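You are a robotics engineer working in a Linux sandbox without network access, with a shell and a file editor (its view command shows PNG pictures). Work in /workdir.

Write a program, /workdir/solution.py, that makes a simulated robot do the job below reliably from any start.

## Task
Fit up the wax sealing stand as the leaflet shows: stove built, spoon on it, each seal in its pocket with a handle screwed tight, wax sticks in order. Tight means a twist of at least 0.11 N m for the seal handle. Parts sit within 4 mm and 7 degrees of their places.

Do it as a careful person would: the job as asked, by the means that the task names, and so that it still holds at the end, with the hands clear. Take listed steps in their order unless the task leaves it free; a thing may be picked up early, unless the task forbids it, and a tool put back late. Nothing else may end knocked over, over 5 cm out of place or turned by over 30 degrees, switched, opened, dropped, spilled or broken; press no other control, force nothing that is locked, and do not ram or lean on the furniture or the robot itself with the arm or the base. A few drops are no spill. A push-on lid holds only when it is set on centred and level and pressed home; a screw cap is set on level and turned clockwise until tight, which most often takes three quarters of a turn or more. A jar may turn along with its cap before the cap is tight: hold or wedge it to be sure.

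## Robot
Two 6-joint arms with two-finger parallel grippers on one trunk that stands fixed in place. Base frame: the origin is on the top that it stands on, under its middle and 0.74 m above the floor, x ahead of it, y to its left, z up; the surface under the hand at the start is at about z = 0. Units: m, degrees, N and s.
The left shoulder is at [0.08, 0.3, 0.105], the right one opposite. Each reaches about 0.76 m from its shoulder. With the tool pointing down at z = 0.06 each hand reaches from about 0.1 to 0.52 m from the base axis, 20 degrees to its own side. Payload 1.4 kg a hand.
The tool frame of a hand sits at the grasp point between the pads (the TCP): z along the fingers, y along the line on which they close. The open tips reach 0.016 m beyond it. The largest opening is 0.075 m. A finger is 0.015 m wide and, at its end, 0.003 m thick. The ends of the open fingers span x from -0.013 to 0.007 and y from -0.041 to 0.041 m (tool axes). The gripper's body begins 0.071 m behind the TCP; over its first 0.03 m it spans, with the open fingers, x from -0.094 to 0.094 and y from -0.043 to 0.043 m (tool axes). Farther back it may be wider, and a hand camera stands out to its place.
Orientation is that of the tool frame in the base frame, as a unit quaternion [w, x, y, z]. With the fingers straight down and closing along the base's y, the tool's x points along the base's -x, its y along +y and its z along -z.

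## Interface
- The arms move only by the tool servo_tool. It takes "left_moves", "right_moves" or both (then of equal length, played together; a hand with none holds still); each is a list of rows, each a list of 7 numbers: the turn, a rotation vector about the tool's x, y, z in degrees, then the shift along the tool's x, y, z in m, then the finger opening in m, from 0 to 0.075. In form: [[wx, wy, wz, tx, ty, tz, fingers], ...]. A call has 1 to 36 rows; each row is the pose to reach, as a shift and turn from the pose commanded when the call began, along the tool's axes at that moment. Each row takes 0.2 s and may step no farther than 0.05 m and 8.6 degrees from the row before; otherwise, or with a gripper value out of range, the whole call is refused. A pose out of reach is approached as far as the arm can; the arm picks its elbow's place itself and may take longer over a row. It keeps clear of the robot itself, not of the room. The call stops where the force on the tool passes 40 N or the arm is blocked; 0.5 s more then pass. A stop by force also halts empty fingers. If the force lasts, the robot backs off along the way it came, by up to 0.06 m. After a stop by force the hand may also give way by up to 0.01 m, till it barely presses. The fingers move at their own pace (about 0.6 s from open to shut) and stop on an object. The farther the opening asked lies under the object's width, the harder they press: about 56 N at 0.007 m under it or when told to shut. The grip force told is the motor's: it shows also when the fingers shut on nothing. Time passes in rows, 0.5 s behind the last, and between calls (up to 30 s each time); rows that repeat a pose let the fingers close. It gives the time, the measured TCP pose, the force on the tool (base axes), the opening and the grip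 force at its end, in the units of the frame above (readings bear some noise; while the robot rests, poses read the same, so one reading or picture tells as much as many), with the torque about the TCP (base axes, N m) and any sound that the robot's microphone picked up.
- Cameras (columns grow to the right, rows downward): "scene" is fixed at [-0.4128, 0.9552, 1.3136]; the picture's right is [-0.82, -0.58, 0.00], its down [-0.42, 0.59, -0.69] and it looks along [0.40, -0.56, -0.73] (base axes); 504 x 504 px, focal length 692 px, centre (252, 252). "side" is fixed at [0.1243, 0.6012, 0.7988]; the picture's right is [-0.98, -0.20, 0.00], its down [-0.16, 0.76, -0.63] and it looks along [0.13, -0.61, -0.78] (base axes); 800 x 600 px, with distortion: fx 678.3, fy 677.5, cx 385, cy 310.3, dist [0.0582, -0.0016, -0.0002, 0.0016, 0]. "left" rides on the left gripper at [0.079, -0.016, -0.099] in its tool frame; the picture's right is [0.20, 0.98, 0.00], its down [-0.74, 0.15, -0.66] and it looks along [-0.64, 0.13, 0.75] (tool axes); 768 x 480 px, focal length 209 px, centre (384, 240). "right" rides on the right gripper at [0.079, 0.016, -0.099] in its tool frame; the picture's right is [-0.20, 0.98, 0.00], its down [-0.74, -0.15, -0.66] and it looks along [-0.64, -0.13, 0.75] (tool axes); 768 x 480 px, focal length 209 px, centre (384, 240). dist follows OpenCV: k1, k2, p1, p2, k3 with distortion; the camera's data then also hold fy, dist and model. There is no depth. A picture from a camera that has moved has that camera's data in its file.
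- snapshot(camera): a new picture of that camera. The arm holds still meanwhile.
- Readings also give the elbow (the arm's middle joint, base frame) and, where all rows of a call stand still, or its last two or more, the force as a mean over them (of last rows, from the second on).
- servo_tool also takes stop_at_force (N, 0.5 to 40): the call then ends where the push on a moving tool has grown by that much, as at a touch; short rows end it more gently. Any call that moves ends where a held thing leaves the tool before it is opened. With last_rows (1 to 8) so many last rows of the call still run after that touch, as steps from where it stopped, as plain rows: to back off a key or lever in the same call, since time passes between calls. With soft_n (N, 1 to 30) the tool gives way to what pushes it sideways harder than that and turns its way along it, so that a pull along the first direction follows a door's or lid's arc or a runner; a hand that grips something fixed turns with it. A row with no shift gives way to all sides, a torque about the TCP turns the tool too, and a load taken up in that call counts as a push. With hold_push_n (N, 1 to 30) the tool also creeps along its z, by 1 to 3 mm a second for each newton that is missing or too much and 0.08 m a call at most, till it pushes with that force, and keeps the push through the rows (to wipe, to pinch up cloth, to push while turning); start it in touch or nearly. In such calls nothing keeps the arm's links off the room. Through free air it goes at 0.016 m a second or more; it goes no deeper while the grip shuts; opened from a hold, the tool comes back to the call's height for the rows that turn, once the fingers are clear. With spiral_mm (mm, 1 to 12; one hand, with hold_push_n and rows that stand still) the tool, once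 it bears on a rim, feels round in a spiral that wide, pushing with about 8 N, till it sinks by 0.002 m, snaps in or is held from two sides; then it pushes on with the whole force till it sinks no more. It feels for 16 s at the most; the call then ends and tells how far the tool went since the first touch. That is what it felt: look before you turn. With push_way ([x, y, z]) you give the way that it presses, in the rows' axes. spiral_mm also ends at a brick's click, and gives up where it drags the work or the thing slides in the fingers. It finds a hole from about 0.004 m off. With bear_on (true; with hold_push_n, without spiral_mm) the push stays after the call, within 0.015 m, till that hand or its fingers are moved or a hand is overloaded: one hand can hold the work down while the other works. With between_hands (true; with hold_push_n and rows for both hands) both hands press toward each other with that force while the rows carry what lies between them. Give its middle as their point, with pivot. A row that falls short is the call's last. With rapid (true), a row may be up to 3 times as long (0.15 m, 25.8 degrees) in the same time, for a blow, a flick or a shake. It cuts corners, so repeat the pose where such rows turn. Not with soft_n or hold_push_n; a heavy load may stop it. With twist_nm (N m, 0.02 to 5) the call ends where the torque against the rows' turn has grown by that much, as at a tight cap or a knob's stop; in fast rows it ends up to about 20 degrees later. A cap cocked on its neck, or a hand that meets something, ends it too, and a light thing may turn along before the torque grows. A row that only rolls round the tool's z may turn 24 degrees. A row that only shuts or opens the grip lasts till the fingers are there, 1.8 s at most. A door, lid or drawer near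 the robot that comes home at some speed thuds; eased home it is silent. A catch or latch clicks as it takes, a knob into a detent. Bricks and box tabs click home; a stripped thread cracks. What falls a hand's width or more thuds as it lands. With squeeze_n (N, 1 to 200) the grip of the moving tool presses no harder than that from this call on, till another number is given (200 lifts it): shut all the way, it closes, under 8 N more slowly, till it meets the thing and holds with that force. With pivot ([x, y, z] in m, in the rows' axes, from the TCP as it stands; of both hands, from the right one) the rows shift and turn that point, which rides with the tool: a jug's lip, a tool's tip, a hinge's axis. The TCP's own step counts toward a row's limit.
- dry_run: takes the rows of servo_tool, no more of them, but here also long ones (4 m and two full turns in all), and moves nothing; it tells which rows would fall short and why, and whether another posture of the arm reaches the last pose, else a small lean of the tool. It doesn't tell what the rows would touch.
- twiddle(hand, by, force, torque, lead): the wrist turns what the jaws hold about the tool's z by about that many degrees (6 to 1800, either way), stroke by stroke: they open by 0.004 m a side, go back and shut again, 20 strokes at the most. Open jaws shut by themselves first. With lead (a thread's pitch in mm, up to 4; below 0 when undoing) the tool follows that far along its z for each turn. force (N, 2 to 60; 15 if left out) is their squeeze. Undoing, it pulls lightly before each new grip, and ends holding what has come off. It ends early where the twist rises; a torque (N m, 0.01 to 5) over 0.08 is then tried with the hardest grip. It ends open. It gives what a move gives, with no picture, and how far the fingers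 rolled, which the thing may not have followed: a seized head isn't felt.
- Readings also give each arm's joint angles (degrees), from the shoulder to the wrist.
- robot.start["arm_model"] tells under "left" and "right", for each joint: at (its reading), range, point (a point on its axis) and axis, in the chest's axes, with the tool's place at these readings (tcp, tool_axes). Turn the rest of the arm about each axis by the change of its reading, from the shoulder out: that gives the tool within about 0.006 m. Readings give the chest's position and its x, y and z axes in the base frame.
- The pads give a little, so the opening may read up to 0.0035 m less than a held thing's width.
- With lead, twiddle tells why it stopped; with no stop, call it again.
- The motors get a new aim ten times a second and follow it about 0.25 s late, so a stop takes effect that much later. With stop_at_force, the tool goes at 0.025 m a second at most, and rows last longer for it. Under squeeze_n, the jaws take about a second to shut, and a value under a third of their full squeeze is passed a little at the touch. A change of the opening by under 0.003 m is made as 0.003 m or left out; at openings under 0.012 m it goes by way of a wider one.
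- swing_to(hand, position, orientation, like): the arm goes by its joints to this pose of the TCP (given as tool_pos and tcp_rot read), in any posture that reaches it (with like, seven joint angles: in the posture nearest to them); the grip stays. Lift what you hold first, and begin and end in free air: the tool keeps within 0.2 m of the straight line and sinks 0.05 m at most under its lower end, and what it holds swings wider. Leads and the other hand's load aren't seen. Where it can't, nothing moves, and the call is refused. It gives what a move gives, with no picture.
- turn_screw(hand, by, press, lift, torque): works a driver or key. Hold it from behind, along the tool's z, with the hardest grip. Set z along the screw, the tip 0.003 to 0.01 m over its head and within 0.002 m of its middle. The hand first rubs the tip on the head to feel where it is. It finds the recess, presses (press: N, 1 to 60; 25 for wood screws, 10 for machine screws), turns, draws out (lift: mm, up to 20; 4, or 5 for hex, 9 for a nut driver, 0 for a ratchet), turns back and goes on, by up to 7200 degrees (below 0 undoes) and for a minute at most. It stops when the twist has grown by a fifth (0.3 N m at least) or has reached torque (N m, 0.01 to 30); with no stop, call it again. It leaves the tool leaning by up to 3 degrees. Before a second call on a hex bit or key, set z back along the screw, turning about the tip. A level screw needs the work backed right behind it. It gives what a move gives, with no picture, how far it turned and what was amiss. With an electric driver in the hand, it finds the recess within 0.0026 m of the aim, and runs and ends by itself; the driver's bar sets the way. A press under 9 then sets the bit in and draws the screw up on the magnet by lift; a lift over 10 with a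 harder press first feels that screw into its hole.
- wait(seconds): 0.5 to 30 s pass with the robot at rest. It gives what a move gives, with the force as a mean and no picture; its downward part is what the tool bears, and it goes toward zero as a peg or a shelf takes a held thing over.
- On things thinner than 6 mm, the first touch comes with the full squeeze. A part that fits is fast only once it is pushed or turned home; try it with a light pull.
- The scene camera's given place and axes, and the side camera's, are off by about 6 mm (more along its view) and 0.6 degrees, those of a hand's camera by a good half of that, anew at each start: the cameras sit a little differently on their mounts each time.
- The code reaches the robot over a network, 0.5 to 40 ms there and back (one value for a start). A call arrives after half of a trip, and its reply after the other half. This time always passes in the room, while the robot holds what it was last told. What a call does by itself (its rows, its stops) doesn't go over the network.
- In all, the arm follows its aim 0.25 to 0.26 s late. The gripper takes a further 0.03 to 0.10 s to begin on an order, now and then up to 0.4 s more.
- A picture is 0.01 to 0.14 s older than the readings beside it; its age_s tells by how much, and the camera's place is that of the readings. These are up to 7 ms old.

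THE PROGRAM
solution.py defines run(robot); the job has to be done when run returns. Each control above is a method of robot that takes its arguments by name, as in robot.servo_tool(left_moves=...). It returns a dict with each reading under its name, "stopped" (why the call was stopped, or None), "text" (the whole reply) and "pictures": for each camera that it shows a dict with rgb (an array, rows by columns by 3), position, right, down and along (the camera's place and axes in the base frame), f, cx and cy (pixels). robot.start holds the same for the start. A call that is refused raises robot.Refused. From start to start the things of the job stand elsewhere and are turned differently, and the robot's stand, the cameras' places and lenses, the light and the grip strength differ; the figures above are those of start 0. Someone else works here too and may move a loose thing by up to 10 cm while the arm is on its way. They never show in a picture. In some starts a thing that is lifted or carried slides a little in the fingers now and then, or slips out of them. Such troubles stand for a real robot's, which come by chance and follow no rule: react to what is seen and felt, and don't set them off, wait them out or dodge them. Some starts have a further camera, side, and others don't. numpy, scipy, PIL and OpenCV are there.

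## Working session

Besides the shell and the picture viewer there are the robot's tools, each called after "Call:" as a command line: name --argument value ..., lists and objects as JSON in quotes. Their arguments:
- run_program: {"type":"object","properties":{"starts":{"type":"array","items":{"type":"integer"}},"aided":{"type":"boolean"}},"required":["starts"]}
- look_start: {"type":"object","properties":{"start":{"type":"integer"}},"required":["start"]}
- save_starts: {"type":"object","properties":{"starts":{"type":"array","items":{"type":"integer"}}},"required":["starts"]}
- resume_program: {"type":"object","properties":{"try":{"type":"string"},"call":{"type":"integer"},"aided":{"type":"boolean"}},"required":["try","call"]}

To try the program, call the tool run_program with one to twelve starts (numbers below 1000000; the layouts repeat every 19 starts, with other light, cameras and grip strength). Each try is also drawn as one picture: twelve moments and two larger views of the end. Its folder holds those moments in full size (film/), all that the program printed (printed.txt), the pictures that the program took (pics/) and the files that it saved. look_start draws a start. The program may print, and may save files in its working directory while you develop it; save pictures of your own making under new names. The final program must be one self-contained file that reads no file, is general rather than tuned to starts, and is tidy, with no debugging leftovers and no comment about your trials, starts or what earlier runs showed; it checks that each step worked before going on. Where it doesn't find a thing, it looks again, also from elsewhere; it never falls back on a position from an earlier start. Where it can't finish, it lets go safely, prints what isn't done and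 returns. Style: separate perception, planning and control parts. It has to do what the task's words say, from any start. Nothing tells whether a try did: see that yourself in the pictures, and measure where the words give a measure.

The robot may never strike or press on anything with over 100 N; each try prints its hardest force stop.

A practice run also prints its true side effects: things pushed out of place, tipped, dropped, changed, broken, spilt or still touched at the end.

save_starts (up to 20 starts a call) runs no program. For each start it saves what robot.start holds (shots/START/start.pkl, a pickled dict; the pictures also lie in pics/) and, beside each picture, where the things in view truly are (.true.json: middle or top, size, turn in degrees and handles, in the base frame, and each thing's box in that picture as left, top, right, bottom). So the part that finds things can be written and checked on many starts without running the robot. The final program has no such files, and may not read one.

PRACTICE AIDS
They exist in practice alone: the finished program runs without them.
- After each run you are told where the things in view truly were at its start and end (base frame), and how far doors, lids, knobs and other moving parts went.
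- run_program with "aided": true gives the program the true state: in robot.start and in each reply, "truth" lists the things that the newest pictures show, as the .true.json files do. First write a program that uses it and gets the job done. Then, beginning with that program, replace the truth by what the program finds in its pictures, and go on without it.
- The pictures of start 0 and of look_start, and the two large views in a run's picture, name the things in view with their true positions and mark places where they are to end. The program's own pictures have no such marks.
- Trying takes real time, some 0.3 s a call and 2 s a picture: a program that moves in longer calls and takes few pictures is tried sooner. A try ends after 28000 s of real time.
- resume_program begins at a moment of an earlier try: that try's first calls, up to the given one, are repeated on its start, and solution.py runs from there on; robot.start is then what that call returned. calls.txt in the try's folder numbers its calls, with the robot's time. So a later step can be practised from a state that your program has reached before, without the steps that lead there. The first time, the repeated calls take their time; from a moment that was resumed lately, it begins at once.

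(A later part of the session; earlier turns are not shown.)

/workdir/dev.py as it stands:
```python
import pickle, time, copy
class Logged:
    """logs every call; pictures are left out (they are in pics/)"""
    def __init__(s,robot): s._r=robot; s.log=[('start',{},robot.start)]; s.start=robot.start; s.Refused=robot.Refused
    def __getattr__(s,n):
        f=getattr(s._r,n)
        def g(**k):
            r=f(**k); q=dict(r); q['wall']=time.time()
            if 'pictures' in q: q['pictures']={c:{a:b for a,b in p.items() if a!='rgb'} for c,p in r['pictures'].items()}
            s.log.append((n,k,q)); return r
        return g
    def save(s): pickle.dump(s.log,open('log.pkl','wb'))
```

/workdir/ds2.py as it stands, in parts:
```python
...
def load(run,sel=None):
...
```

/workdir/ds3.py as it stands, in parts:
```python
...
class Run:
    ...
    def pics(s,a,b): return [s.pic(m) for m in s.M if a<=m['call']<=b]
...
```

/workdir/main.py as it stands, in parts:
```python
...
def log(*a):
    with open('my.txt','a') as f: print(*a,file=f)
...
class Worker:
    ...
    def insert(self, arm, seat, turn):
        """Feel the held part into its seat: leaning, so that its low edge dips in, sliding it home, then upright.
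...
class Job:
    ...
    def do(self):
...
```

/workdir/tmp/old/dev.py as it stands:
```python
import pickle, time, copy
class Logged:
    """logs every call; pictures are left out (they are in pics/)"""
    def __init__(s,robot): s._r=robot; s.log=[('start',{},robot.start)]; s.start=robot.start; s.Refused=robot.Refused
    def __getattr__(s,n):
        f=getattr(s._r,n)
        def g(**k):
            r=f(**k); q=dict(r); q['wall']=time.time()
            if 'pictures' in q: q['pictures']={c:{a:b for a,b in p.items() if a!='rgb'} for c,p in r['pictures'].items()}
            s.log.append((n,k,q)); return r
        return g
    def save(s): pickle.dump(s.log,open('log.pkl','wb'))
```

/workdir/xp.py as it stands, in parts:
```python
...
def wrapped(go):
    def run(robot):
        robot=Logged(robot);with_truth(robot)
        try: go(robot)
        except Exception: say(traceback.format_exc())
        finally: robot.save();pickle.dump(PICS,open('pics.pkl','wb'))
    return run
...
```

Call:
run_program --starts '[2000,2001,2002,2003,2004,2005,2006,2007,2008,2009,2010,2011]' --aided false

```text
start 2000: the program ran to its end; ended at 1409 s after 744 calls; force stops 0; side effects: none; picture: runs/024_start2000/film.png
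truly, at the start (base frame, m): tea light middle [0.21, 0.222, 0.016], turned 115.0 degrees; stove leg middle [0.377, 0.14, 0.044], turned -90.0 degrees; stove leg middle [0.422, 0.14, 0.044], turned -90.0 degrees; stove leg middle [0.467, 0.14, 0.044], turned -90.0 degrees; stove plate middle [0.19, -0.011, 0.013], turned 125.0 degrees; melting spoon middle [0.226, 0.116, 0.015], turned 1.0 degrees; square seal middle [0.414, -0.245, 0.023], turned 16.0 degrees; hexagon seal middle [0.494, -0.279, 0.023], turned 153.0 degrees; oval seal middle [0.297, -0.13, 0.023], turned 157.0 degrees; sealing wax stick middle [0.422, 0.205, 0.054], turned -90.0 degrees; sealing wax stick middle [0.467, 0.205, 0.054], turned -90.0 degrees; sealing wax stick middle [0.377, 0.205, 0.054], turned -90.0 degrees; seal handle middle [0.536, -0.306, 0.015], turned -137.0 degrees; seal handle middle [0.558, -0.355, 0.011], turned -145.0 degrees; seal handle middle [0.339, -0.421, 0.02], turned 72.0 degrees; sealing stand middle [0.407, -0.06, 0.051], turned -90.0 degrees
truly, at the end (base frame, m): tea light middle [0.43, -0.018, 0.04], turned 163.0 degrees; stove leg middle [0.453, -0.005, 0.054], turned -92.0 degrees; stove leg middle [0.43, -0.045, 0.054], turned -113.0 degrees; stove leg middle [0.407, -0.005, 0.054], turned -120.0 degrees; stove plate middle [0.425, -0.015, 0.085], turned 150.0 degrees; melting spoon middle [0.429, 0.024, 0.088], turned -89.0 degrees; square seal middle [0.442, -0.099, 0.045], turned -2.0 degrees; hexagon seal middle [0.442, -0.165, 0.045], turned -153.0 degrees; oval seal middle [0.374, -0.132, 0.045], turned 88.0 degrees; sealing wax stick middle [0.361, 0.053, 0.064], turned -89.0 degrees; sealing wax stick middle [0.361, 0.013, 0.064], turned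 -90.0 degrees; sealing wax stick middle [0.361, -0.027, 0.064], turned -90.0 degrees; seal handle middle [0.374, -0.132, 0.085], turned -18.0 degrees; seal handle middle [0.442, -0.165, 0.085], turned -141.0 degrees; seal handle middle [0.442, -0.099, 0.085], turned 156.0 degrees; sealing stand middle [0.406, -0.059, 0.051], turned -90.0 degrees
Trouble: stopped in row 6 (right hand): the held thing left the tool; the commanded pose is now the measured one.
The stand is fitted up.

start 2001: the program ran to its end; ended at 1452 s after 723 calls; force stops 0; side effects: none; picture: runs/024_start2001/film.png
truly, at the start (base frame, m): tea light middle [0.23, -0.067, 0.016], turned -52.0 degrees; stove leg middle [0.327, 0.14, 0.044], turned -90.0 degrees; stove leg middle [0.372, 0.14, 0.044], turned -90.0 degrees; stove leg middle [0.417, 0.14, 0.044], turned -90.0 degrees; stove plate middle [0.145, -0.109, 0.013], turned 63.0 degrees; melting spoon middle [0.191, 0.07, 0.016], turned -162.0 degrees; square seal middle [0.453, -0.109, 0.023], turned -4.0 degrees; hexagon seal middle [0.449, -0.274, 0.023], turned 78.0 degrees; oval seal middle [0.274, -0.26, 0.023], turned -33.0 degrees; sealing wax stick middle [0.372, 0.205, 0.054], turned -90.0 degrees; sealing wax stick middle [0.417, 0.205, 0.054], turned -90.0 degrees; sealing wax stick middle [0.327, 0.205, 0.054], turned -90.0 degrees; seal handle middle [0.339, -0.285, 0.021], turned -139.0 degrees; seal handle middle [0.368, -0.4, 0.021], turned 46.0 degrees; seal handle middle [0.3, -0.387, 0.021], turned 75.0 degrees; sealing stand middle [0.357, -0.06, 0.051], turned -90.0 degrees
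truly, at the end (base frame, m): tea light middle [0.382, -0.02, 0.04], turned -60.0 degrees; stove leg middle [0.405, -0.006, 0.054], turned -100.0 degrees; stove leg middle [0.382, -0.046, 0.054], turned -119.0 degrees; stove leg middle [0.359, -0.006, 0.054], turned -139.0 degrees; stove plate middle [0.388, -0.017, 0.085], turned 30.0 degrees; melting spoon middle [0.383, 0.023, 0.088], turned -91.0 degrees; square seal middle [0.393, -0.1, 0.045], turned -2.0 degrees; hexagon seal middle [0.393, -0.166, 0.045], turned 87.0 degrees; oval seal middle [0.325, -0.133, 0.045], turned -93.0 degrees; sealing wax stick middle [0.313, 0.052, 0.064], turned -90.0 degrees; sealing wax stick middle [0.313, 0.012, 0.064], turned -90.0 degrees; sealing wax stick middle [0.313, -0.028, 0.064], turned -180.0 degrees; seal handle middle [0.325, -0.133, 0.085], turned -147.0 degrees; seal handle middle [0.393, -0.1, 0.085], turned -177.0 degrees; seal handle middle [0.393, -0.166, 0.085], turned 156.0 degrees; sealing stand middle [0.357, -0.06, 0.051], turned -90.0 degrees
Trouble: the tea light is not where it was.
Trouble: the seal handle is not where it was.
The stand is fitted up.

start 2002: the program ran to its end; ended at 1234 s after 645 calls; force stops 0; side effects: none; picture: runs/024_start2002/film.png
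truly, at the start (base frame, m): tea light middle [0.224, 0.243, 0.016], turned 91.0 degrees; stove leg middle [0.377, 0.24, 0.044], turned -90.0 degrees; stove leg middle [0.422, 0.24, 0.044], turned -90.0 degrees; stove leg middle [0.467, 0.24, 0.044], turned -90.0 degrees; stove plate middle [0.205, -0.102, 0.013], turned -29.0 degrees; melting spoon middle [0.192, 0.06, 0.016], turned -95.0 degrees; square seal middle [0.502, -0.119, 0.023], turned 173.0 degrees; hexagon seal middle [0.449, -0.135, 0.023], turned -54.0 degrees; oval seal middle [0.299, -0.124, 0.023], turned 8.0 degrees; sealing wax stick middle [0.422, 0.305, 0.054], turned -90.0 degrees; sealing wax stick middle [0.467, 0.305, 0.054], turned -90.0 degrees; sealing wax stick middle [0.377, 0.305, 0.054], turned -90.0 degrees; seal handle middle [0.317, -0.276, 0.021], turned -166.0 degrees; seal handle middle [0.399, -0.319, 0.021], turned 145.0 degrees; seal handle middle [0.447, -0.253, 0.021], turned -48.0 degrees; sealing stand middle [0.407, 0.04, 0.051], turned -90.0 degrees
truly, at the end (base frame, m): tea light middle [0.431, 0.08, 0.04], turned 36.0 degrees; stove leg middle [0.454, 0.094, 0.054], turned -109.0 degrees; stove leg middle [0.431, 0.054, 0.054], turned -114.0 degrees; stove leg middle [0.408, 0.093, 0.054], turned -119.0 degrees; stove plate middle [0.437, 0.084, 0.085], turned 30.0 degrees; melting spoon middle [0.43, 0.123, 0.088], turned -89.0 degrees; square seal middle [0.442, 0.0, 0.045], turned 178.0 degrees; hexagon seal middle [0.443, -0.065, 0.045], turned -33.0 degrees; oval seal middle [0.374, -0.033, 0.045], turned 88.0 degrees; sealing wax stick middle [0.361, 0.152, 0.064], turned -90.0 degrees; sealing wax stick middle [0.361, 0.112, 0.064], turned -90.0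 degrees; sealing wax stick middle [0.361, 0.072, 0.064], turned -90.0 degrees; seal handle middle [0.442, 0.0, 0.085], turned -128.0 degrees; seal handle middle [0.443, -0.065, 0.085], turned -165.0 degrees; seal handle middle [0.374, -0.033, 0.085], turned 169.0 degrees; blue work board middle [0.347, 0.04, 0.013], turned -90.0 degrees
Trouble: the seal handle is not where it was.
Trouble: the seal handle is not where it was.
The stand is fitted up.

start 2003: the program ran to its end; ended at 1248 s after 657 calls; force stops 0; side effects: none; picture: runs/024_start2003/film.png
truly, at the start (base frame, m): tea light middle [0.217, 0.158, 0.016], turned 147.0 degrees; stove leg middle [0.377, 0.24, 0.044], turned -90.0 degrees; stove leg middle [0.422, 0.24, 0.044], turned -90.0 degrees; stove leg middle [0.467, 0.24, 0.044], turned -90.0 degrees; stove plate middle [0.199, 0.059, 0.013], turned -166.0 degrees; melting spoon middle [0.181, -0.072, 0.012], turned -72.0 degrees; square seal middle [0.318, -0.175, 0.023], turned -141.0 degrees; hexagon seal middle [0.294, -0.09, 0.023], turned 122.0 degrees; oval seal middle [0.487, -0.151, 0.023], turned -149.0 degrees; sealing wax stick middle [0.422, 0.305, 0.054], turned -90.0 degrees; sealing wax stick middle [0.467, 0.305, 0.054], turned -90.0 degrees; sealing wax stick middle [0.377, 0.305, 0.054], turned -90.0 degrees; seal handle middle [0.49, -0.293, 0.02], turned -8.0 degrees; seal handle middle [0.335, -0.223, 0.021], turned 27.0 degrees; seal handle middle [0.424, -0.186, 0.021], turned 9.0 degrees; sealing stand middle [0.407, 0.04, 0.051], turned -90.0 degrees
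truly, at the end (base frame, m): tea light middle [0.43, 0.081, 0.04], turned 123.0 degrees; stove leg middle [0.453, 0.094, 0.054], turned -110.0 degrees; stove leg middle [0.431, 0.054, 0.054], turned -118.0 degrees; stove leg middle [0.407, 0.094, 0.054], turned -122.0 degrees; stove plate middle [0.43, 0.074, 0.085], turned -89.0 degrees; melting spoon middle [0.429, 0.124, 0.088], turned -90.0 degrees; square seal middle [0.442, 0.001, 0.045], turned -92.0 degrees; hexagon seal middle [0.443, -0.065, 0.045], turned 87.0 degrees; oval seal middle [0.374, -0.033, 0.045], turned -92.0 degrees; sealing wax stick middle [0.361, 0.152, 0.064], turned -90.0 degrees; sealing wax stick middle [0.361, 0.112, 0.064], turned -90.0 degrees; sealing wax stick middle [0.361, 0.072, 0.064], turned -89.0 degrees; seal handle middle [0.374, -0.033, 0.085], turned 140.0 degrees; seal handle middle [0.442, 0.001, 0.085], turned 140.0 degrees; seal handle middle [0.443, -0.065, 0.085], turned 125.0 degrees; blue work board middle [0.347, 0.04, 0.013], turned -90.0 degrees
Trouble: the seal handle is not where it was.
Trouble: the seal handle is not where it was.
Trouble: the seal handle is not where it was.
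The stand is fitted up.

start 2004: the program ran to its end; ended at 1340 s after 708 calls; force stops 0; side effects: none; picture: runs/024_start2004/film.png
truly, at the start (base frame, m): tea light middle [0.147, 0.243, 0.016], turned -114.0 degrees; stove leg middle [0.327, 0.19, 0.044], turned -90.0 degrees; stove leg middle [0.372, 0.19, 0.044], turned -90.0 degrees; stove leg middle [0.417, 0.19, 0.044], turned -90.0 degrees; stove plate middle [0.118, 0.109, 0.009], turned -122.0 degrees; melting spoon middle [0.185, -0.062, 0.016], turned -2.0 degrees; square seal middle [0.378, -0.191, 0.023], turned -91.0 degrees; hexagon seal middle [0.441, -0.221, 0.023], turned 80.0 degrees; oval seal middle [0.275, -0.216, 0.023], turned 56.0 degrees; sealing wax stick middle [0.372, 0.255, 0.054], turned -90.0 degrees; sealing wax stick middle [0.417, 0.255, 0.054], turned -90.0 degrees; sealing wax stick middle [0.327, 0.255, 0.054], turned -90.0 degrees; seal handle middle [0.322, -0.247, 0.02], turned -82.0 degrees; seal handle middle [0.341, -0.328, 0.02], turned -29.0 degrees; seal handle middle [0.41, -0.317, 0.02], turned -55.0 degrees; sealing stand middle [0.357, -0.01, 0.051], turned -90.0 degrees
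truly, at the end (base frame, m): tea light middle [0.381, 0.03, 0.04], turned 159.0 degrees; stove leg middle [0.405, 0.044, 0.054], turned -106.0 degrees; stove leg middle [0.382, 0.004, 0.054], turned -105.0 degrees; stove leg middle [0.359, 0.044, 0.054], turned -135.0 degrees; stove plate middle [0.375, 0.034, 0.085], turned 150.0 degrees; melting spoon middle [0.38, 0.074, 0.088], turned -89.0 degrees; square seal middle [0.393, -0.049, 0.045], turned -2.0 degrees; hexagon seal middle [0.393, -0.115, 0.045], turned 87.0 degrees; oval seal middle [0.325, -0.083, 0.045], turned 87.0 degrees; sealing wax stick middle [0.312, 0.103, 0.064], turned -90.0 degrees; sealing wax stick middle [0.312, 0.062, 0.064], turned -180.0 degrees; sealing wax stick middle [0.312, 0.023, 0.064], turned -180.0 degrees; seal handle middle [0.325, -0.083, 0.085], turned -114.0 degrees; seal handle middle [0.393, -0.049, 0.085], turned -130.0 degrees; seal handle middle [0.393, -0.115, 0.085], turned 125.0 degrees; sealing stand middle [0.357, -0.01, 0.051], turned -90.0 degrees
Trouble: stopped in row 6 (right hand): the held thing left the tool; the commanded pose is now the measured one.
The stand is fitted up.

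start 2005: the program ran to its end; ended at 1491 s after 827 calls; force stops 0; side effects: none; picture: runs/024_start2005/film.png
truly, at the start (base frame, m): tea light middle [0.3, 0.31, 0.016], turned 28.0 degrees; stove leg middle [0.377, 0.19, 0.044], turned -90.0 degrees; stove leg middle [0.422, 0.19, 0.044], turned -90.0 degrees; stove leg middle [0.467, 0.19, 0.044], turned -90.0 degrees; stove plate middle [0.169, -0.06, 0.01], turned 143.0 degrees; melting spoon middle [0.186, 0.163, 0.013], turned 42.0 degrees; square seal middle [0.325, -0.227, 0.023], turned -40.0 degrees; hexagon seal middle [0.463, -0.18, 0.023], turned -165.0 degrees; oval seal middle [0.303, -0.151, 0.023], turned 73.0 degrees; sealing wax stick middle [0.418, 0.255, 0.054], turned -90.0 degrees; sealing wax stick middle [0.467, 0.255, 0.054], turned -90.0 degrees; sealing wax stick middle [0.377, 0.255, 0.054], turned -90.0 degrees; seal handle middle [0.354, -0.336, 0.02], turned -57.0 degrees; seal handle middle [0.461, -0.31, 0.02], turned 28.0 degrees; seal handle middle [0.515, -0.334, 0.018], turned -40.0 degrees; sealing stand middle [0.407, -0.01, 0.051], turned -90.0 degrees
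truly, at the end (base frame, m): tea light middle [0.432, 0.03, 0.04], turned -19.0 degrees; stove leg middle [0.431, 0.004, 0.054], turned -120.0 degrees; stove leg middle [0.408, 0.044, 0.054], turned -139.0 degrees; stove plate middle [0.426, 0.034, 0.085], turned 150.0 degrees; melting spoon middle [0.43, 0.074, 0.088], turned -90.0 degrees; square seal middle [0.443, -0.049, 0.045], turned -2.0 degrees; hexagon seal middle [0.443, -0.115, 0.045], turned -153.0 degrees; oval seal middle [0.375, -0.083, 0.045], turned 87.0 degrees; sealing wax stick middle [0.362, 0.103, 0.064], turned -91.0 degrees; sealing wax stick middle [0.362, 0.063, 0.064], turned -91.0 degrees; sealing wax stick middle [0.362, 0.022, 0.064], turned -180.0 degrees; seal handle middle [0.443, -0.049, 0.085], turned -132.0 degrees; seal handle middle [0.443, -0.115, 0.085], turned 149.0 degrees; seal handle middle [0.375, -0.083, 0.085], turned -132.0 degrees; blue work board middle [0.347, -0.01, 0.013], turned -90.0 degrees; sealing stand middle [0.407, -0.01, 0.051], turned -90.0 degrees
Trouble: stopped in row 8 (right hand): the held thing left the tool; the commanded pose is now the measured one.
Trouble: stopped in row 8 (right hand): the held thing left the tool; the commanded pose is now the measured one.
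Trouble: the seal handle is not where it was.
Trouble: stopped in row 25 (right hand): the held thing left the tool; the commanded pose is now the measured one.
The stand is fitted up.

start 2006: the program ran to its end; ended at 1289 s after 650 calls; force stops 0; side effects: none; picture: runs/024_start2006/film.png
truly, at the start (base frame, m): tea light middle [0.289, 0.201, 0.016], turned -69.0 degrees; stove leg middle [0.377, 0.19, 0.044], turned -90.0 degrees; stove leg middle [0.422, 0.19, 0.044], turned -90.0 degrees; stove leg middle [0.467, 0.19, 0.044], turned -90.0 degrees; stove plate middle [0.257, -0.31, 0.013], turned 133.0 degrees; melting spoon middle [0.17, 0.091, 0.011], turned 135.0 degrees; square seal middle [0.407, -0.21, 0.023], turned -90.0 degrees; hexagon seal middle [0.455, -0.199, 0.023], turned 61.0 degrees; oval seal middle [0.315, -0.221, 0.023], turned 165.0 degrees; sealing wax stick middle [0.422, 0.255, 0.054], turned -90.0 degrees; sealing wax stick middle [0.467, 0.255, 0.054], turned -90.0 degrees; sealing wax stick middle [0.377, 0.255, 0.054], turned -90.0 degrees; seal handle middle [0.37, -0.363, 0.02], turned 10.0 degrees; seal handle middle [0.466, -0.373, 0.02], turned 34.0 degrees; seal handle middle [0.509, -0.325, 0.018], turned -74.0 degrees; sealing stand middle [0.407, -0.01, 0.051], turned -90.0 degrees
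truly, at the end (base frame, m): tea light middle [0.429, 0.031, 0.04], turned -78.0 degrees; stove leg middle [0.452, 0.044, 0.054], turned -100.0 degrees; stove leg middle [0.43, 0.005, 0.054], turned -109.0 degrees; stove leg middle [0.406, 0.044, 0.054], turned -121.0 degrees; stove plate middle [0.424, 0.035, 0.085], turned 150.0 degrees; melting spoon middle [0.43, 0.073, 0.088], turned -90.0 degrees; square seal middle [0.441, -0.049, 0.045], turned -92.0 degrees; hexagon seal middle [0.441, -0.115, 0.045], turned 87.0 degrees; oval seal middle [0.373, -0.082, 0.045], turned -92.0 degrees; sealing wax stick middle [0.36, 0.103, 0.064], turned -90.0 degrees; sealing wax stick middle [0.36, 0.063, 0.064], turned -90.0 degrees; sealing wax stick middle [0.36, 0.023, 0.064], turned -90.0 degrees; seal handle middle [0.441, -0.049, 0.085], turned -174.0 degrees; seal handle middle [0.373, -0.082, 0.085], turned -179.0 degrees; seal handle middle [0.441, -0.115, 0.085], turned -102.0 degrees; sealing stand middle [0.405, -0.009, 0.051], turned -90.0 degrees
Trouble: the hexagon seal is not where it was.
The stand is fitted up.

start 2007: the program ran to its end; ended at 1333 s after 679 calls; force stops 0; side effects: none; picture: runs/024_start2007/film.png
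truly, at the start (base frame, m): tea light middle [0.23, 0.063, 0.016], turned 25.0 degrees; stove leg middle [0.327, 0.09, 0.044], turned -90.0 degrees; stove leg middle [0.372, 0.09, 0.044], turned -90.0 degrees; stove leg middle [0.417, 0.09, 0.044], turned -90.0 degrees; stove plate middle [0.123, 0.011, 0.011], turned -161.0 degrees; melting spoon middle [0.17, 0.17, 0.016], turned 65.0 degrees; square seal middle [0.325, -0.277, 0.023], turned -177.0 degrees; hexagon seal middle [0.417, -0.31, 0.023], turned -90.0 degrees; oval seal middle [0.274, -0.298, 0.023], turned -155.0 degrees; sealing wax stick middle [0.372, 0.155, 0.054], turned -90.0 degrees; sealing wax stick middle [0.417, 0.155, 0.054], turned -90.0 degrees; sealing wax stick middle [0.327, 0.155, 0.054], turned -90.0 degrees; seal handle middle [0.344, -0.37, 0.021], turned -152.0 degrees; seal handle middle [0.346, -0.451, 0.021], turned 7.0 degrees; seal handle middle [0.47, -0.359, 0.015], turned -136.0 degrees; sealing stand middle [0.357, -0.11, 0.051], turned -90.0 degrees
truly, at the end (base frame, m): tea light middle [0.381, -0.07, 0.04], turned -13.0 degrees; stove leg middle [0.404, -0.056, 0.054], turned -97.0 degrees; stove leg middle [0.381, -0.096, 0.054], turned -114.0 degrees; stove leg middle [0.358, -0.056, 0.054], turned -125.0 degrees; stove plate middle [0.386, -0.066, 0.085], turned 30.0 degrees; melting spoon middle [0.38, -0.026, 0.088], turned -90.0 degrees; square seal middle [0.392, -0.149, 0.045], turned 178.0 degrees; hexagon seal middle [0.393, -0.215, 0.045], turned -93.0 degrees; oval seal middle [0.325, -0.183, 0.045], turned -93.0 degrees; sealing wax stick middle [0.311, 0.003, 0.064], turned -179.0 degrees; sealing wax stick middle [0.311, -0.037, 0.064],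 turned -180.0 degrees; sealing wax stick middle [0.312, -0.078, 0.064], turned -179.0 degrees; seal handle middle [0.393, -0.215, 0.085], turned -160.0 degrees; seal handle middle [0.392, -0.149, 0.085], turned -114.0 degrees; seal handle middle [0.325, -0.183, 0.085], turned -176.0 degrees; sealing stand middle [0.356, -0.11, 0.051], turned -90.0 degrees
Trouble: the seal handle is not where it was.
The stand is fitted up.

start 2008: the program ran to its end; ended at 1290 s after 659 calls; force stops 0; side effects: none; picture: runs/024_start2008/film.png
truly, at the start (base frame, m): tea light middle [0.161, 0.051, 0.016], turned 42.0 degrees; stove leg middle [0.327, 0.14, 0.044], turned -90.0 degrees; stove leg middle [0.372, 0.14, 0.044], turned -90.0 degrees; stove leg middle [0.417, 0.14, 0.044], turned -90.0 degrees; stove plate middle [0.235, -0.193, 0.013], turned -126.0 degrees; melting spoon middle [0.209, -0.028, 0.016], turned 167.0 degrees; square seal middle [0.453, -0.151, 0.023], turned -14.0 degrees; hexagon seal middle [0.453, -0.215, 0.023], turned -77.0 degrees; oval seal middle [0.297, -0.26, 0.023], turned 0.0 degrees; sealing wax stick middle [0.372, 0.205, 0.054], turned -90.0 degrees; sealing wax stick middle [0.417, 0.205, 0.054], turned -90.0 degrees; sealing wax stick middle [0.327, 0.205, 0.054], turned -90.0 degrees; seal handle middle [0.463, -0.418, 0.018], turned -1.0 degrees; seal handle middle [0.344, -0.379, 0.02], turned 10.0 degrees; seal handle middle [0.391, -0.367, 0.02], turned -37.0 degrees; wax sealing stand leaflet middle [0.578, -0.111, 0.133], turned -90.0 degrees
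truly, at the end (base frame, m): tea light middle [0.38, -0.019, 0.04], turned 32.0 degrees; stove leg middle [0.403, -0.005, 0.054], turned -111.0 degrees; stove leg middle [0.38, -0.045, 0.054], turned -114.0 degrees; stove leg middle [0.357, -0.006, 0.054], turned -136.0 degrees; stove plate middle [0.38, -0.026, 0.085], turned -90.0 degrees; melting spoon middle [0.379, 0.024, 0.088], turned -90.0 degrees; square seal middle [0.392, -0.099, 0.045], turned -2.0 degrees; hexagon seal middle [0.393, -0.165, 0.045], turned -93.0 degrees; oval seal middle [0.324, -0.132, 0.045], turned 88.0 degrees; sealing wax stick middle [0.311, 0.053, 0.064], turned -89.0 degrees; sealing wax stick middle [0.311, 0.013, 0.064], turned -180.0 degrees; sealing wax stick middle [0.311, -0.027, 0.064], turned -180.0 degrees; seal handle middle [0.392, -0.099, 0.085], turned 180.0 degrees; seal handle middle [0.324, -0.132, 0.085], turned -179.0 degrees; seal handle middle [0.393, -0.165, 0.085], turned -115.0 degrees; sealing stand middle [0.356, -0.059, 0.051], turned -90.0 degrees
Trouble: the tea light is not where it was.
Trouble: stopped in row 8 (right hand): the held thing left the tool; the commanded pose is now the measured one.
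The stand is fitted up.

start 2009: the program ran to its end; ended at 1377 s after 703 calls; force stops 0; side effects: none; picture: runs/024_start2009/film.png
truly, at the start (base frame, m): tea light middle [0.176, 0.056, 0.014], turned 31.0 degrees; stove leg middle [0.377, 0.14, 0.044], turned -90.0 degrees; stove leg middle [0.422, 0.14, 0.044], turned -90.0 degrees; stove leg middle [0.467, 0.14, 0.044], turned -90.0 degrees; stove plate middle [0.245, -0.291, 0.013], turned -123.0 degrees; melting spoon middle [0.173, -0.123, 0.007], turned -94.0 degrees; square seal middle [0.325, -0.267, 0.023], turned -104.0 degrees; hexagon seal middle [0.298, -0.219, 0.023], turned -88.0 degrees; oval seal middle [0.481, -0.283, 0.023], turned 63.0 degrees; sealing wax stick middle [0.422, 0.205, 0.054], turned -90.0 degrees; sealing wax stick middle [0.467, 0.205, 0.054], turned -90.0 degrees; sealing wax stick middle [0.377, 0.205, 0.054], turned -90.0 degrees; seal handle middle [0.315, -0.363, 0.02], turned -158.0 degrees; seal handle middle [0.312, -0.421, 0.02], turned -79.0 degrees; seal handle middle [0.467, -0.391, 0.02], turned -63.0 degrees; sealing stand middle [0.407, -0.06, 0.051], turned -90.0 degrees
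truly, at the end (base frame, m): tea light middle [0.432, -0.02, 0.04], turned 132.0 degrees; stove leg middle [0.455, -0.007, 0.054], turned -102.0 degrees; stove leg middle [0.432, -0.046, 0.054], turned -117.0 degrees; stove leg middle [0.409, -0.007, 0.054], turned -129.0 degrees; stove plate middle [0.432, -0.027, 0.085], turned -90.0 degrees; melting spoon middle [0.432, 0.021, 0.088], turned -91.0 degrees; square seal middle [0.443, -0.1, 0.045], turned -92.0 degrees; hexagon seal middle [0.443, -0.166, 0.045], turned -93.0 degrees; oval seal middle [0.375, -0.133, 0.045], turned 87.0 degrees; sealing wax stick middle [0.363, 0.052, 0.064], turned -90.0 degrees; sealing wax stick middle [0.363, 0.012, 0.064], turned 180.0 degrees; sealing wax stick middle [0.363, -0.028, 0.064], turned -180.0 degrees; seal handle middle [0.443, -0.1, 0.085], turned 73.0 degrees; seal handle middle [0.443, -0.166, 0.085], turned -157.0 degrees; seal handle middle [0.375, -0.133, 0.085], turned -115.0 degrees; sealing stand middle [0.407, -0.06, 0.051], turned -90.0 degrees
Trouble: the oval seal is not where it was.
The stand is fitted up.

start 2010: the program ran to its end; ended at 1496 s after 749 calls; force stops 0; side effects: none; picture: runs/024_start2010/film.png
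truly, at the start (base frame, m): tea light middle [0.207, 0.138, 0.016], turned -79.0 degrees; stove leg middle [0.377, 0.14, 0.044], turned -90.0 degrees; stove leg middle [0.422, 0.14, 0.044], turned -90.0 degrees; stove leg middle [0.467, 0.14, 0.044], turned -90.0 degrees; stove plate middle [0.261, -0.386, 0.013], turned -177.0 degrees; melting spoon middle [0.24, 0.002, 0.016], turned 161.0 degrees; square seal middle [0.312, -0.141, 0.023], turned -101.0 degrees; hexagon seal middle [0.467, -0.26, 0.023], turned -90.0 degrees; oval seal middle [0.294, -0.259, 0.023], turned -22.0 degrees; sealing wax stick middle [0.422, 0.205, 0.054], turned -90.0 degrees; sealing wax stick middle [0.467, 0.205, 0.054], turned -90.0 degrees; sealing wax stick middle [0.377, 0.205, 0.054], turned -90.0 degrees; seal handle middle [0.394, -0.31, 0.02], turned -113.0 degrees; seal handle middle [0.483, -0.397, 0.02], turned -43.0 degrees; seal handle middle [0.502, -0.325, 0.018], turned 15.0 degrees; sealing stand middle [0.407, -0.06, 0.051], turned -90.0 degrees
truly, at the end (base frame, m): tea light middle [0.432, -0.02, 0.04], turned -80.0 degrees; stove leg middle [0.455, -0.007, 0.054], turned -93.0 degrees; stove leg middle [0.432, -0.046, 0.054], turned -118.0 degrees; stove leg middle [0.409, -0.007, 0.054], turned -137.0 degrees; stove plate middle [0.426, -0.016, 0.085], turned 150.0 degrees; melting spoon middle [0.431, 0.022, 0.088], turned -90.0 degrees; square seal middle [0.443, -0.1, 0.045], turned -92.0 degrees; hexagon seal middle [0.443, -0.166, 0.045], turned -93.0 degrees; oval seal middle [0.375, -0.133, 0.045], turned -93.0 degrees; sealing wax stick middle [0.363, 0.052, 0.064], turned -90.0 degrees; sealing wax stick middle [0.363, 0.012, 0.064],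 turned -90.0 degrees; sealing wax stick middle [0.363, -0.028, 0.064], turned -180.0 degrees; seal handle middle [0.375, -0.133, 0.085], turned -116.0 degrees; seal handle middle [0.443, -0.166, 0.085], turned -146.0 degrees; seal handle middle [0.443, -0.1, 0.085], turned -83.0 degrees; sealing stand middle [0.407, -0.06, 0.051], turned -90.0 degrees
Trouble: the tea light is not where it was.
The stand is fitted up.

start 2011: the program ran to its end; ended at 1240 s after 647 calls; force stops 0; side effects: none; picture: runs/024_start2011/film.png
truly, at the start (base frame, m): tea light middle [0.246, 0.29, 0.016], turned -81.0 degrees; stove leg middle [0.327, 0.19, 0.044], turned -90.0 degrees; stove leg middle [0.372, 0.19, 0.044], turned -90.0 degrees; stove leg middle [0.417, 0.19, 0.044], turned -90.0 degrees; stove plate middle [0.247, -0.251, 0.013], turned -41.0 degrees; melting spoon middle [0.213, 0.028, 0.016], turned 44.0 degrees; square seal middle [0.353, -0.192, 0.023], turned 14.0 degrees; hexagon seal middle [0.441, -0.231, 0.023], turned 70.0 degrees; oval seal middle [0.249, -0.138, 0.023], turned 46.0 degrees; sealing wax stick middle [0.372, 0.255, 0.054], turned -90.0 degrees; sealing wax stick middle [0.417, 0.255, 0.054], turned -90.0 degrees; sealing wax stick middle [0.327, 0.255, 0.054], turned -90.0 degrees; seal handle middle [0.385, -0.328, 0.02], turned -156.0 degrees; seal handle middle [0.342, -0.242, 0.02], turned -73.0 degrees; seal handle middle [0.31, -0.364, 0.02], turned -99.0 degrees; sealing stand middle [0.357, -0.01, 0.051], turned -90.0 degrees
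truly, at the end (base frame, m): tea light middle [0.382, 0.03, 0.04], turned -79.0 degrees; stove leg middle [0.405, 0.044, 0.054], turned -99.0 degrees; stove leg middle [0.381, 0.004, 0.054], turned -117.0 degrees; stove leg middle [0.359, 0.043, 0.054], turned -132.0 degrees; stove plate middle [0.381, 0.023, 0.085], turned -90.0 degrees; melting spoon middle [0.38, 0.073, 0.088], turned -90.0 degrees; square seal middle [0.392, -0.05, 0.045], turned -2.0 degrees; hexagon seal middle [0.392, -0.116, 0.045], turned 87.0 degrees; oval seal middle [0.324, -0.083, 0.045], turned 87.0 degrees; sealing wax stick middle [0.312, 0.103, 0.064], turned -90.0 degrees; sealing wax stick middle [0.312, 0.062, 0.064], turned -91.0 degrees; sealing wax stick middle [0.312, 0.022, 0.064], turned -180.0 degrees; seal handle middle [0.324, -0.083, 0.085], turned -112.0 degrees; seal handle middle [0.392, -0.116, 0.085], turned -115.0 degrees; seal handle middle [0.392, -0.05, 0.085], turned -159.0 degrees; sealing stand middle [0.356, -0.01, 0.051], turned -90.0 degrees
Trouble: stopped in row 6 (right hand): the held thing left the tool; the commanded pose is now the measured one.
The stand is fitted up.
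```

```bash
cd /workdir && cat > tmp/rp.py <<'EOF'
"""replay an unaided run through main.py to get my.txt, pics.pkl"""
import sys,pickle,os,glob,cv2,numpy as np
sys.path.insert(0,os.environ.get('CODE','/workdir'))
n=sys.argv[1];d='/workdir/runs/'+n
L=pickle.load(open(d+'/log.pkl','rb'))
files=[f for f in sorted(glob.glob(d+'/pics/*.png'),key=lambda f:int(f.split('/')[-1].split('_')[0])) if '/000_' not in f]
F=dict(zip([i for i,l in enumerate(L) if l[0]=='snapshot'],files))
class R:
    start=L[0][2];i=0
    class Refused(Exception):pass
    def __getattr__(s,name):
        def f(**k):
            R.i+=1
            if R.i>=len(L): raise SystemExit('end of log')
            if L[R.i][0]!=name: raise SystemExit('deviates at %d'%R.i)
            r=dict(L[R.i][2])
            if 'refused' in r: raise R.Refused(r['refused'])
            if name=='snapshot': r['pictures']={k['camera']:dict(r['pictures'][k['camera']],rgb=cv2.imread(F[R.i])[...,::-1].copy())}
            return r
        return f
w='/workdir/tmp/rp/'+n;os.makedirs(w,exist_ok=True);os.chdir(w);open('my.txt','w').close()
import xp,main
main.dev_cap=lambda job:None
xp.wrapped(lambda robot:main.Job(robot).do())(R())
for f in ('my.txt','pics.pkl'): os.system(f'cp {f} {d}/{f}')
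os.remove('log.pkl')
print(n,'replayed',R.i,len(L)-1)
EOF
ls runs | grep ^024 | xargs -P2 -I{} sh -c './py tmp/rp.py {} 2>&1 | tail -1' > tmp/rp024.txt 2>&1 &
sleep 2; cat start0/pics/000_scene.json | head -c 600; ls shots/0/pics; cat shots/0/pics/000_side.true.json | head -c 5000
```

```text
{"position": [-0.4128, 0.9552, 1.3136], "right": [-0.8158, -0.5784, 0.0], "down": [-0.4201, 0.5926, -0.6873], "along": [0.3975, -0.5607, -0.7264], "f": 692.4, "cx": 252.0, "cy": 252.0, "age_s": 0.02}000_left.json
000_left.png
000_left.true.json
000_right.json
000_right.png
000_right.true.json
000_scene.json
000_scene.png
000_scene.true.json
000_side.json
000_side.png
000_side.true.json
{"time_s": 0.0, "things": [{"name": "tea light", "centre": [0.249, 0.32, 0.016], "size": [0.038, 0.038, 0.014], "yaw": -78.0, "tilt": 0, "foot_top_z": [0.009, 0.024], "box": [317, 513, 351, 550]}, {"name": "stove leg", "centre": [0.327, 0.19, 0.044], "size": [0.008, 0.008, 0.069], "yaw": -90.0, "tilt": 0, "foot_top_z": [0.009, 0.078], "box": [293, 398, 304, 423]}, {"name": "stove leg", "centre": [0.372, 0.19, 0.044], "size": [0.008, 0.008, 0.069], "yaw": -90.0, "tilt": 0, "foot_top_z": [0.009, 0.078], "box": [261, 405, 270, 418]}, {"name": "stove leg", "centre": [0.417, 0.19, 0.044], "size": [0.008, 0.008, 0.069], "yaw": -90.0, "tilt": 0, "foot_top_z": [0.009, 0.078], "box": [225, 392, 238, 411]}, {"name": "stove plate", "centre": [0.158, 0.071, 0.013], "size": [0.055, 0.061, 0.008], "yaw": -123.0, "tilt": 0, "foot_top_z": [0.009, 0.017], "box": [453, 358, 458, 374]}, {"name": "melting spoon", "centre": [0.125, -0.116, 0.011], "size": [0.119, 0.034, 0.018], "yaw": -111.0, "tilt": 2, "foot_top_z": [-0.001, 0.023], "box": [461, 253, 506, 302]}, {"name": "square seal", "centre": [0.294, -0.182, 0.023],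 "size": [0.022, 0.022, 0.027], "yaw": 8.0, "tilt": 0, "foot_top_z": [0.009, 0.036], "box": [377, 220, 392, 238]}, {"name": "hexagon seal", "centre": [0.448, -0.206, 0.023], "size": [0.029, 0.025, 0.027], "yaw": 130.0, "tilt": 0, "foot_top_z": [0.009, 0.036], "box": [288, 197, 306, 216]}, {"name": "oval seal", "centre": [0.285, -0.228, 0.023], "size": [0.033, 0.02, 0.027], "yaw": 86.0, "tilt": 0, "foot_top_z": [0.009, 0.036], "box": [389, 201, 401, 222]}, {"name": "sealing wax stick", "centre": [0.372, 0.255, 0.054], "size": [0.011, 0.011, 0.09], "yaw": -90.0, "tilt": 0, "foot_top_z": [0.009, 0.099], "box": [235, 425, 256, 465]}, {"name": "sealing wax stick", "centre": [0.417, 0.255, 0.054], "size": [0.011, 0.011, 0.09], "yaw": -90.0, "tilt": 0, "foot_top_z": [0.009, 0.099], "box": [198, 418, 222, 458]}, {"name": "sealing wax stick", "centre": [0.327, 0.255, 0.054], "size": [0.011, 0.011, 0.09], "yaw": -90.0, "tilt": 0, "foot_top_z": [0.009, 0.099], "box": [272, 432, 291, 471]}, {"name": "seal handle", "centre": [0.424, -0.344, 0.02], "size": [0.026, 0.026, 0.071], "yaw": 30.0, "tilt": 85, "foot_top_z": [0.0, 0.041], "box": [324, 141, 339, 174]}, {"name": "seal handle", "centre": [0.47, -0.294, 0.016], "size": [0.026, 0.026, 0.071], "yaw": -48.0, "tilt": 97, "foot_top_z": [-0.004, 0.035], "box": [280, 166, 321, 182]}, {"name": "seal handle", "centre": [0.265, -0.371, 0.02], "size": [0.026, 0.026, 0.071], "yaw": -54.0, "tilt": 84, "foot_top_z": [0.0, 0.041], "box": [401, 148, 442, 167]}, {"name": "sealing stand", "centre": [0.357, -0.01, 0.051], "size": [0.28, 0.136, 0.084], "yaw": -90.0, "tilt": 0, "foot_top_z": [0.009, 0.093], "box": [243, 223, 383, 391]}]}
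```

View /workdir/runs/024_start2005/film.png

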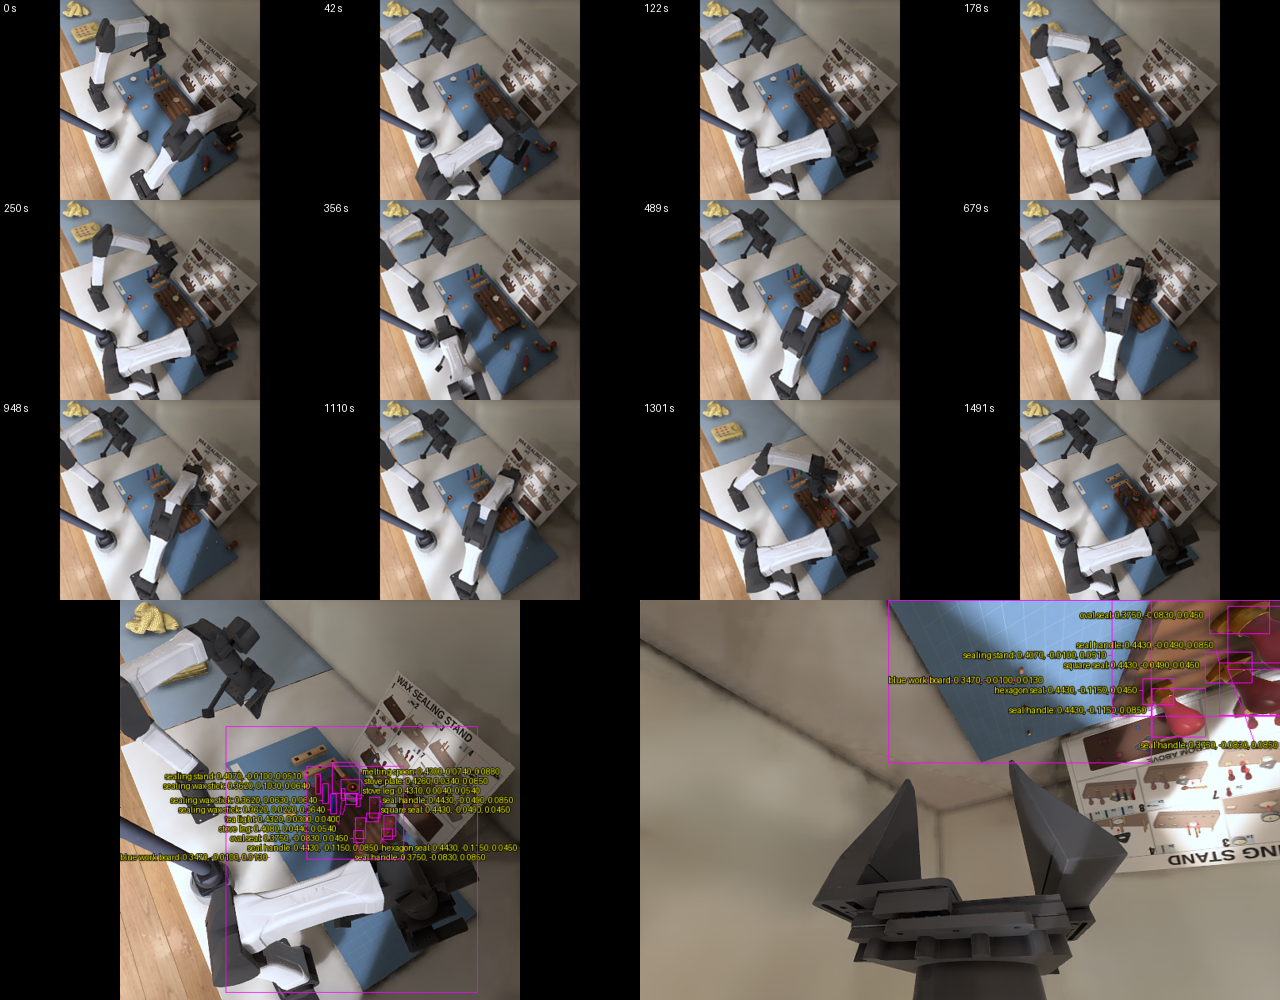

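```bash
cd /workdir && sleep 560; cat tmp/rp024.txt
```

```text
024_start2001 replayed 723 723
024_start2000 replayed 744 744
024_start2002 replayed 645 645
024_start2003 replayed 657 657
024_start2004 replayed 708 708
024_start2006 replayed 650 650
024_start2005 replayed 827 827
024_start2007 replayed 679 679
024_start2008 replayed 659 659
024_start2009 replayed 703 703
024_start2010 replayed 749 749
024_start2011 replayed 647 647
```

```bash
cd /workdir && for r in runs/024*; do echo "== $r"; awk '/strokes/{if(s)print s; s=""} /stroke /{s=s" "$(NF-4)} END{print s}' $r/my.txt | cut -c1-200; done; grep -h "stroke " runs/024_start2000/my.txt | head -15; cat tmp/audit.py
```

```text
== runs/024_start2000
 0.0246 0.0248 -0.02 0.0246 0.0246 0.0246 0.0246 0.0246 0.0246 0.0246 0.0246 0.0245 0.0245
 0.0246 0.01 0.0246 0.0246 0.0246 0.0246 0.0246 0.0246 0.0246 0.0246
 0.0246 0.0246 0.0246 0.0246 0.04 0.0246 0.0246 0.0246 0.0246 0.0246
== runs/024_start2001
 0.0246 0.0246 -0.02 -0.05 0.02 0.00 -0.04 0.00 -0.05 0.13 0.14 0.20
 0.0249 -0.03 -0.03 0.01 -0.01 0.01 0.01 -0.03 -0.01 0.16 [ 0.22
 0.01 [ 0.02 -0.02 -0.01 [ 0.03 0.01 0.01 0.16 0.17
== runs/024_start2002
 0.025 0.025 0.025 0.025 0.0246 0.025 0.0246 0.0246 0.0246 -0.03 0.0246
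 0.0246 0.02 0.0246 0.025 0.0246 0.0246 0.0246 0.0246 0.0246 0.0246
 0.0246 0.025 -0.01 -0.06 0.0246 0.0246 0.0246 0.0246 0.0246 0.0246
== runs/024_start2003
 0.02 0.0248 0.0248 0.0248 0.0248 0.0248 0.0248 0.0248 0.0248 0.0248 0.0248
 0.0248 0.0248 0.0248 0.0248 0.0248 0.0248 0.0248 0.0248 0.0248 0.0248
 0.0248 0.0248 0.0248 0.0248 0.03 0.0248 0.0248 0.0248 0.0248 0.0248
== runs/024_start2004
 0.0246 0.0246 0.0246 0.025 0.0246 0.0246 0.0246 0.0246 0.0246 0.0246 0.0246 0.0246 0.0246
 0.0246 0.0246 0.0246 0.0246 -0.01 0.0246 0.0246 0.0246 0.0246 0.0246
 0.025 0.025 0.0246 0.0246 0.0246 0.0246 0.0246 0.0246 0.0246 0.0246
== runs/024_start2005
 0.0248 0.0248 0.0246 0.0246 0.0246 0.0248 0.0248 -0.01 0.0248 0.0246
 0.0248 0.0246 0.0248 0.0246 0.0246 0.0248 0.0248 0.0248 0.03 0.0246
 0.0248 0.0248 0.0248 0.0248 0.0246 0.0248 0.0248 0.0248 0.0246 0.0248
== runs/024_start2006
 0.0245 -0.03 0.01 0.04 0.0248 0.0248 0.0248 0.04 0.02 0.0245
 0.0248 0.0248 0.0248 0.0248 0.0245 0.0248 0.0248 0.0248 0.0245 0.0245 0.0248 0.0245
 0.03 0.0248 0.0248 0.0248 0.0245 0.0248 0.0245 0.0248 0.0245 0.0245 0.0245 0.0245
== runs/024_start2007
 0.0245 0.0248 0.0245 0.0248 0.0245 0.0248 0.0245 0.0245 0.0248 0.0245
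 0.0245 0.0248 -0.01 0.0245 0.0245 0.0245 0.0248 0.0245 0.0248 0.0245
 0.0248 0.0248 0.0248 0.0248 0.0245 0.0248 0.0245 0.0245 0.0248 0.0245
== runs/024_start2008
 0.0248 0.0248 0.0248 0.0245 0.0245 0.0248 0.0245 0.0248 0.0245 0.0245 0.0245
 0.0245 0.0248 0.0248 0.0248 0.0248 0.0248 0.01 0.0248 0.0245 0.21
 0.0248 0.0248 0.0248 0.0245 0.0248 0.0248 0.0248 0.0245 0.0248 0.0245
== runs/024_start2009
 0.0246 0.0246 0.0246 0.0246 -0.04 [ 0.00 0.00 -0.02 0.16 0.16 0.18
 0.03 -0.04 [ 0.01 0.02 0.03 0.02 0.02 -0.01 0.18
 0.01 0.02 0.00 -0.03 -0.03 [ [ 0.02 0.02 0.14 0.12 [ 0.16 0.20
== runs/024_start2010
 0.03 0.0246 0.0247 0.0246 0.0247 0.0246 0.0247 0.0246 0.0246 0.0246 0.0247 0.0246 0.0245 0.0245
 0.0247 0.0246 -0.01 0.0246 0.0247 0.0246 0.0246 0.0246 0.0246 0.0246 0.15 0.23
 0.0247 [ 0.0246 [ 0.0246 -0.03 -0.04 0.0247 0.01 0.12 0.15 0.16 0.16 0.17
== runs/024_start2011
 0.0244 0.0244 0.0244 0.0244 0.0244 0.0244 0.0244 0.0244 0.02 0.0244
 0.0244 0.0248 0.0248 0.0244 0.03 0.0244 0.0244 0.0244 0.0244 0.0244 0.0244 0.18
 0.0248 0.0244 0.0244 0.0248 0.0244 0.0244 0.0244 0.0244 0.0244 0.0244
   stroke 0.00 0.2 -1.1 -0.4 | -0.0 0.1 -0.2 0.0246 0.05 [-1.   1.4  9.2] 
   stroke 0.42 -0.9 0.9 -1.5 | 0.1 -0.1 0.7 0.0248 -0.02 [-1.   1.5  8.1] 
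   stroke 0.84 0.3 1.5 0.1 | -0.3 0.1 0.1 0.0246 -0.02 [-1.   1.5  7. ] 
   stroke 1.27 -0.9 -0.2 -0.5 | 0.1 -0.1 0.2 0.0246 -0.02 [-0.9  1.5  6.3] 
   stroke 1.69 0.1 -0.1 0.1 | 0.3 -0.0 -0.0 0.0246 0.00 [-0.9  1.5  6.4] 
   stroke 2.11 -0.4 0.5 0.6 | 0.0 -0.1 0.1 0.0246 0.00 [-0.9  1.5  5.3] 
   stroke 2.53 -0.7 0.8 0.4 | 0.1 -0.0 0.1 0.0246 0.00 [-0.9  1.5  5.1] 
   stroke 2.95 -0.7 0.4 -0.4 | 0.2 0.2 0.1 0.0246 -0.02 [-0.9  1.5  4.9] 
   stroke 3.38 0.0 0.0 -0.2 | -0.1 -0.1 0.1 0.0246 -0.01 [-0.8  1.4  4.7] 
   stroke 3.80 0.4 -1.3 0.2 | 0.0 0.1 -0.2 0.0246 0.13 [-0.8  1.5  5.6] 
   stroke 4.22 -0.7 0.6 0.3 | -0.1 -0.0 0.1 0.0246 0.12 [-0.9  1.5  5.3] 
   stroke 4.64 -0.8 -0.1 -0.2 | -0.0 0.1 -0.1 0.0245 0.16 [-0.9  1.5  4.8] 
   stroke 5.06 -0.3 1.0 0.2 | -0.1 0.1 0.2 0.0245 0.17 [-0.9  1.5  4.8] 
   stroke 0.00 0.9 -0.2 0.3 | -0.2 -0.4 0.0 0.0246 0.01 [-1.3  1.3  6.7] 
   stroke 0.42 0.3 1.0 -1.1 | 0.3 -0.1 0.3 0.0246 0.01 [-1.1  1.3  6. ] 
import sys,re,glob
for d in sorted(sum([glob.glob(f'/workdir/runs/{a}') for a in sys.argv[1:]],[])):
    L=open(d+'/my.txt').read().split('\n');print('==',d.split('/')[-1],[l for l in L if l.startswith('END')]);cur='';hov=0
    c=lambda l:re.sub(r' +',' ',l).replace('-0.0','0')[:150]
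    for i,l in enumerate(L):
        if re.match(r'\S.* (left|right) \d',l): cur=l.split(' left')[0].split(' right')[0];hov=0
        f=None
        if l.startswith('  hover'):
            hov+=1
            if hov>1: f='again'
        if re.search('TROUBLE|STOP|refused|staging|seated False|Traceback|Error',l): f='!'
        if l.startswith('    track') and int(l.split()[-2])>=20 and float(l.split()[-1])<.42: f='weak'
        if l.startswith('   WITNESS'):
            v=[float(x) for x in l.split(']')[1].split('|')[0].split()];a=[float(x) for x in l.split('|')[1].split()[:3]]
            if max(map(abs,v))>2 or max(map(abs,a))>2.5 or ' WITNESS 1' in l: f='slid'
        m=re.search(r'T\((\S+) (\S+) (\S+) t(\d+)/(\d+)\)',l)
        if m and 'plate' not in cur and max(abs(float(x)) for x in m.groups()[:3])>2: f='off'
        if l.startswith('  pick 0 ') and not L[i+1].startswith('    track'):
            v=[float(x) for x in l.split('|')[0].split()[2:]]
            if sum(x*x for x in v)>2.2**2: f='miss'
        if l.startswith('   stroke') and not L[i+1].startswith('   stroke') and float(l.split('[')[0].split()[-1])<.2: f='twist'
        if f: print(' ',i+1,f,cur[:12],c(l))
```

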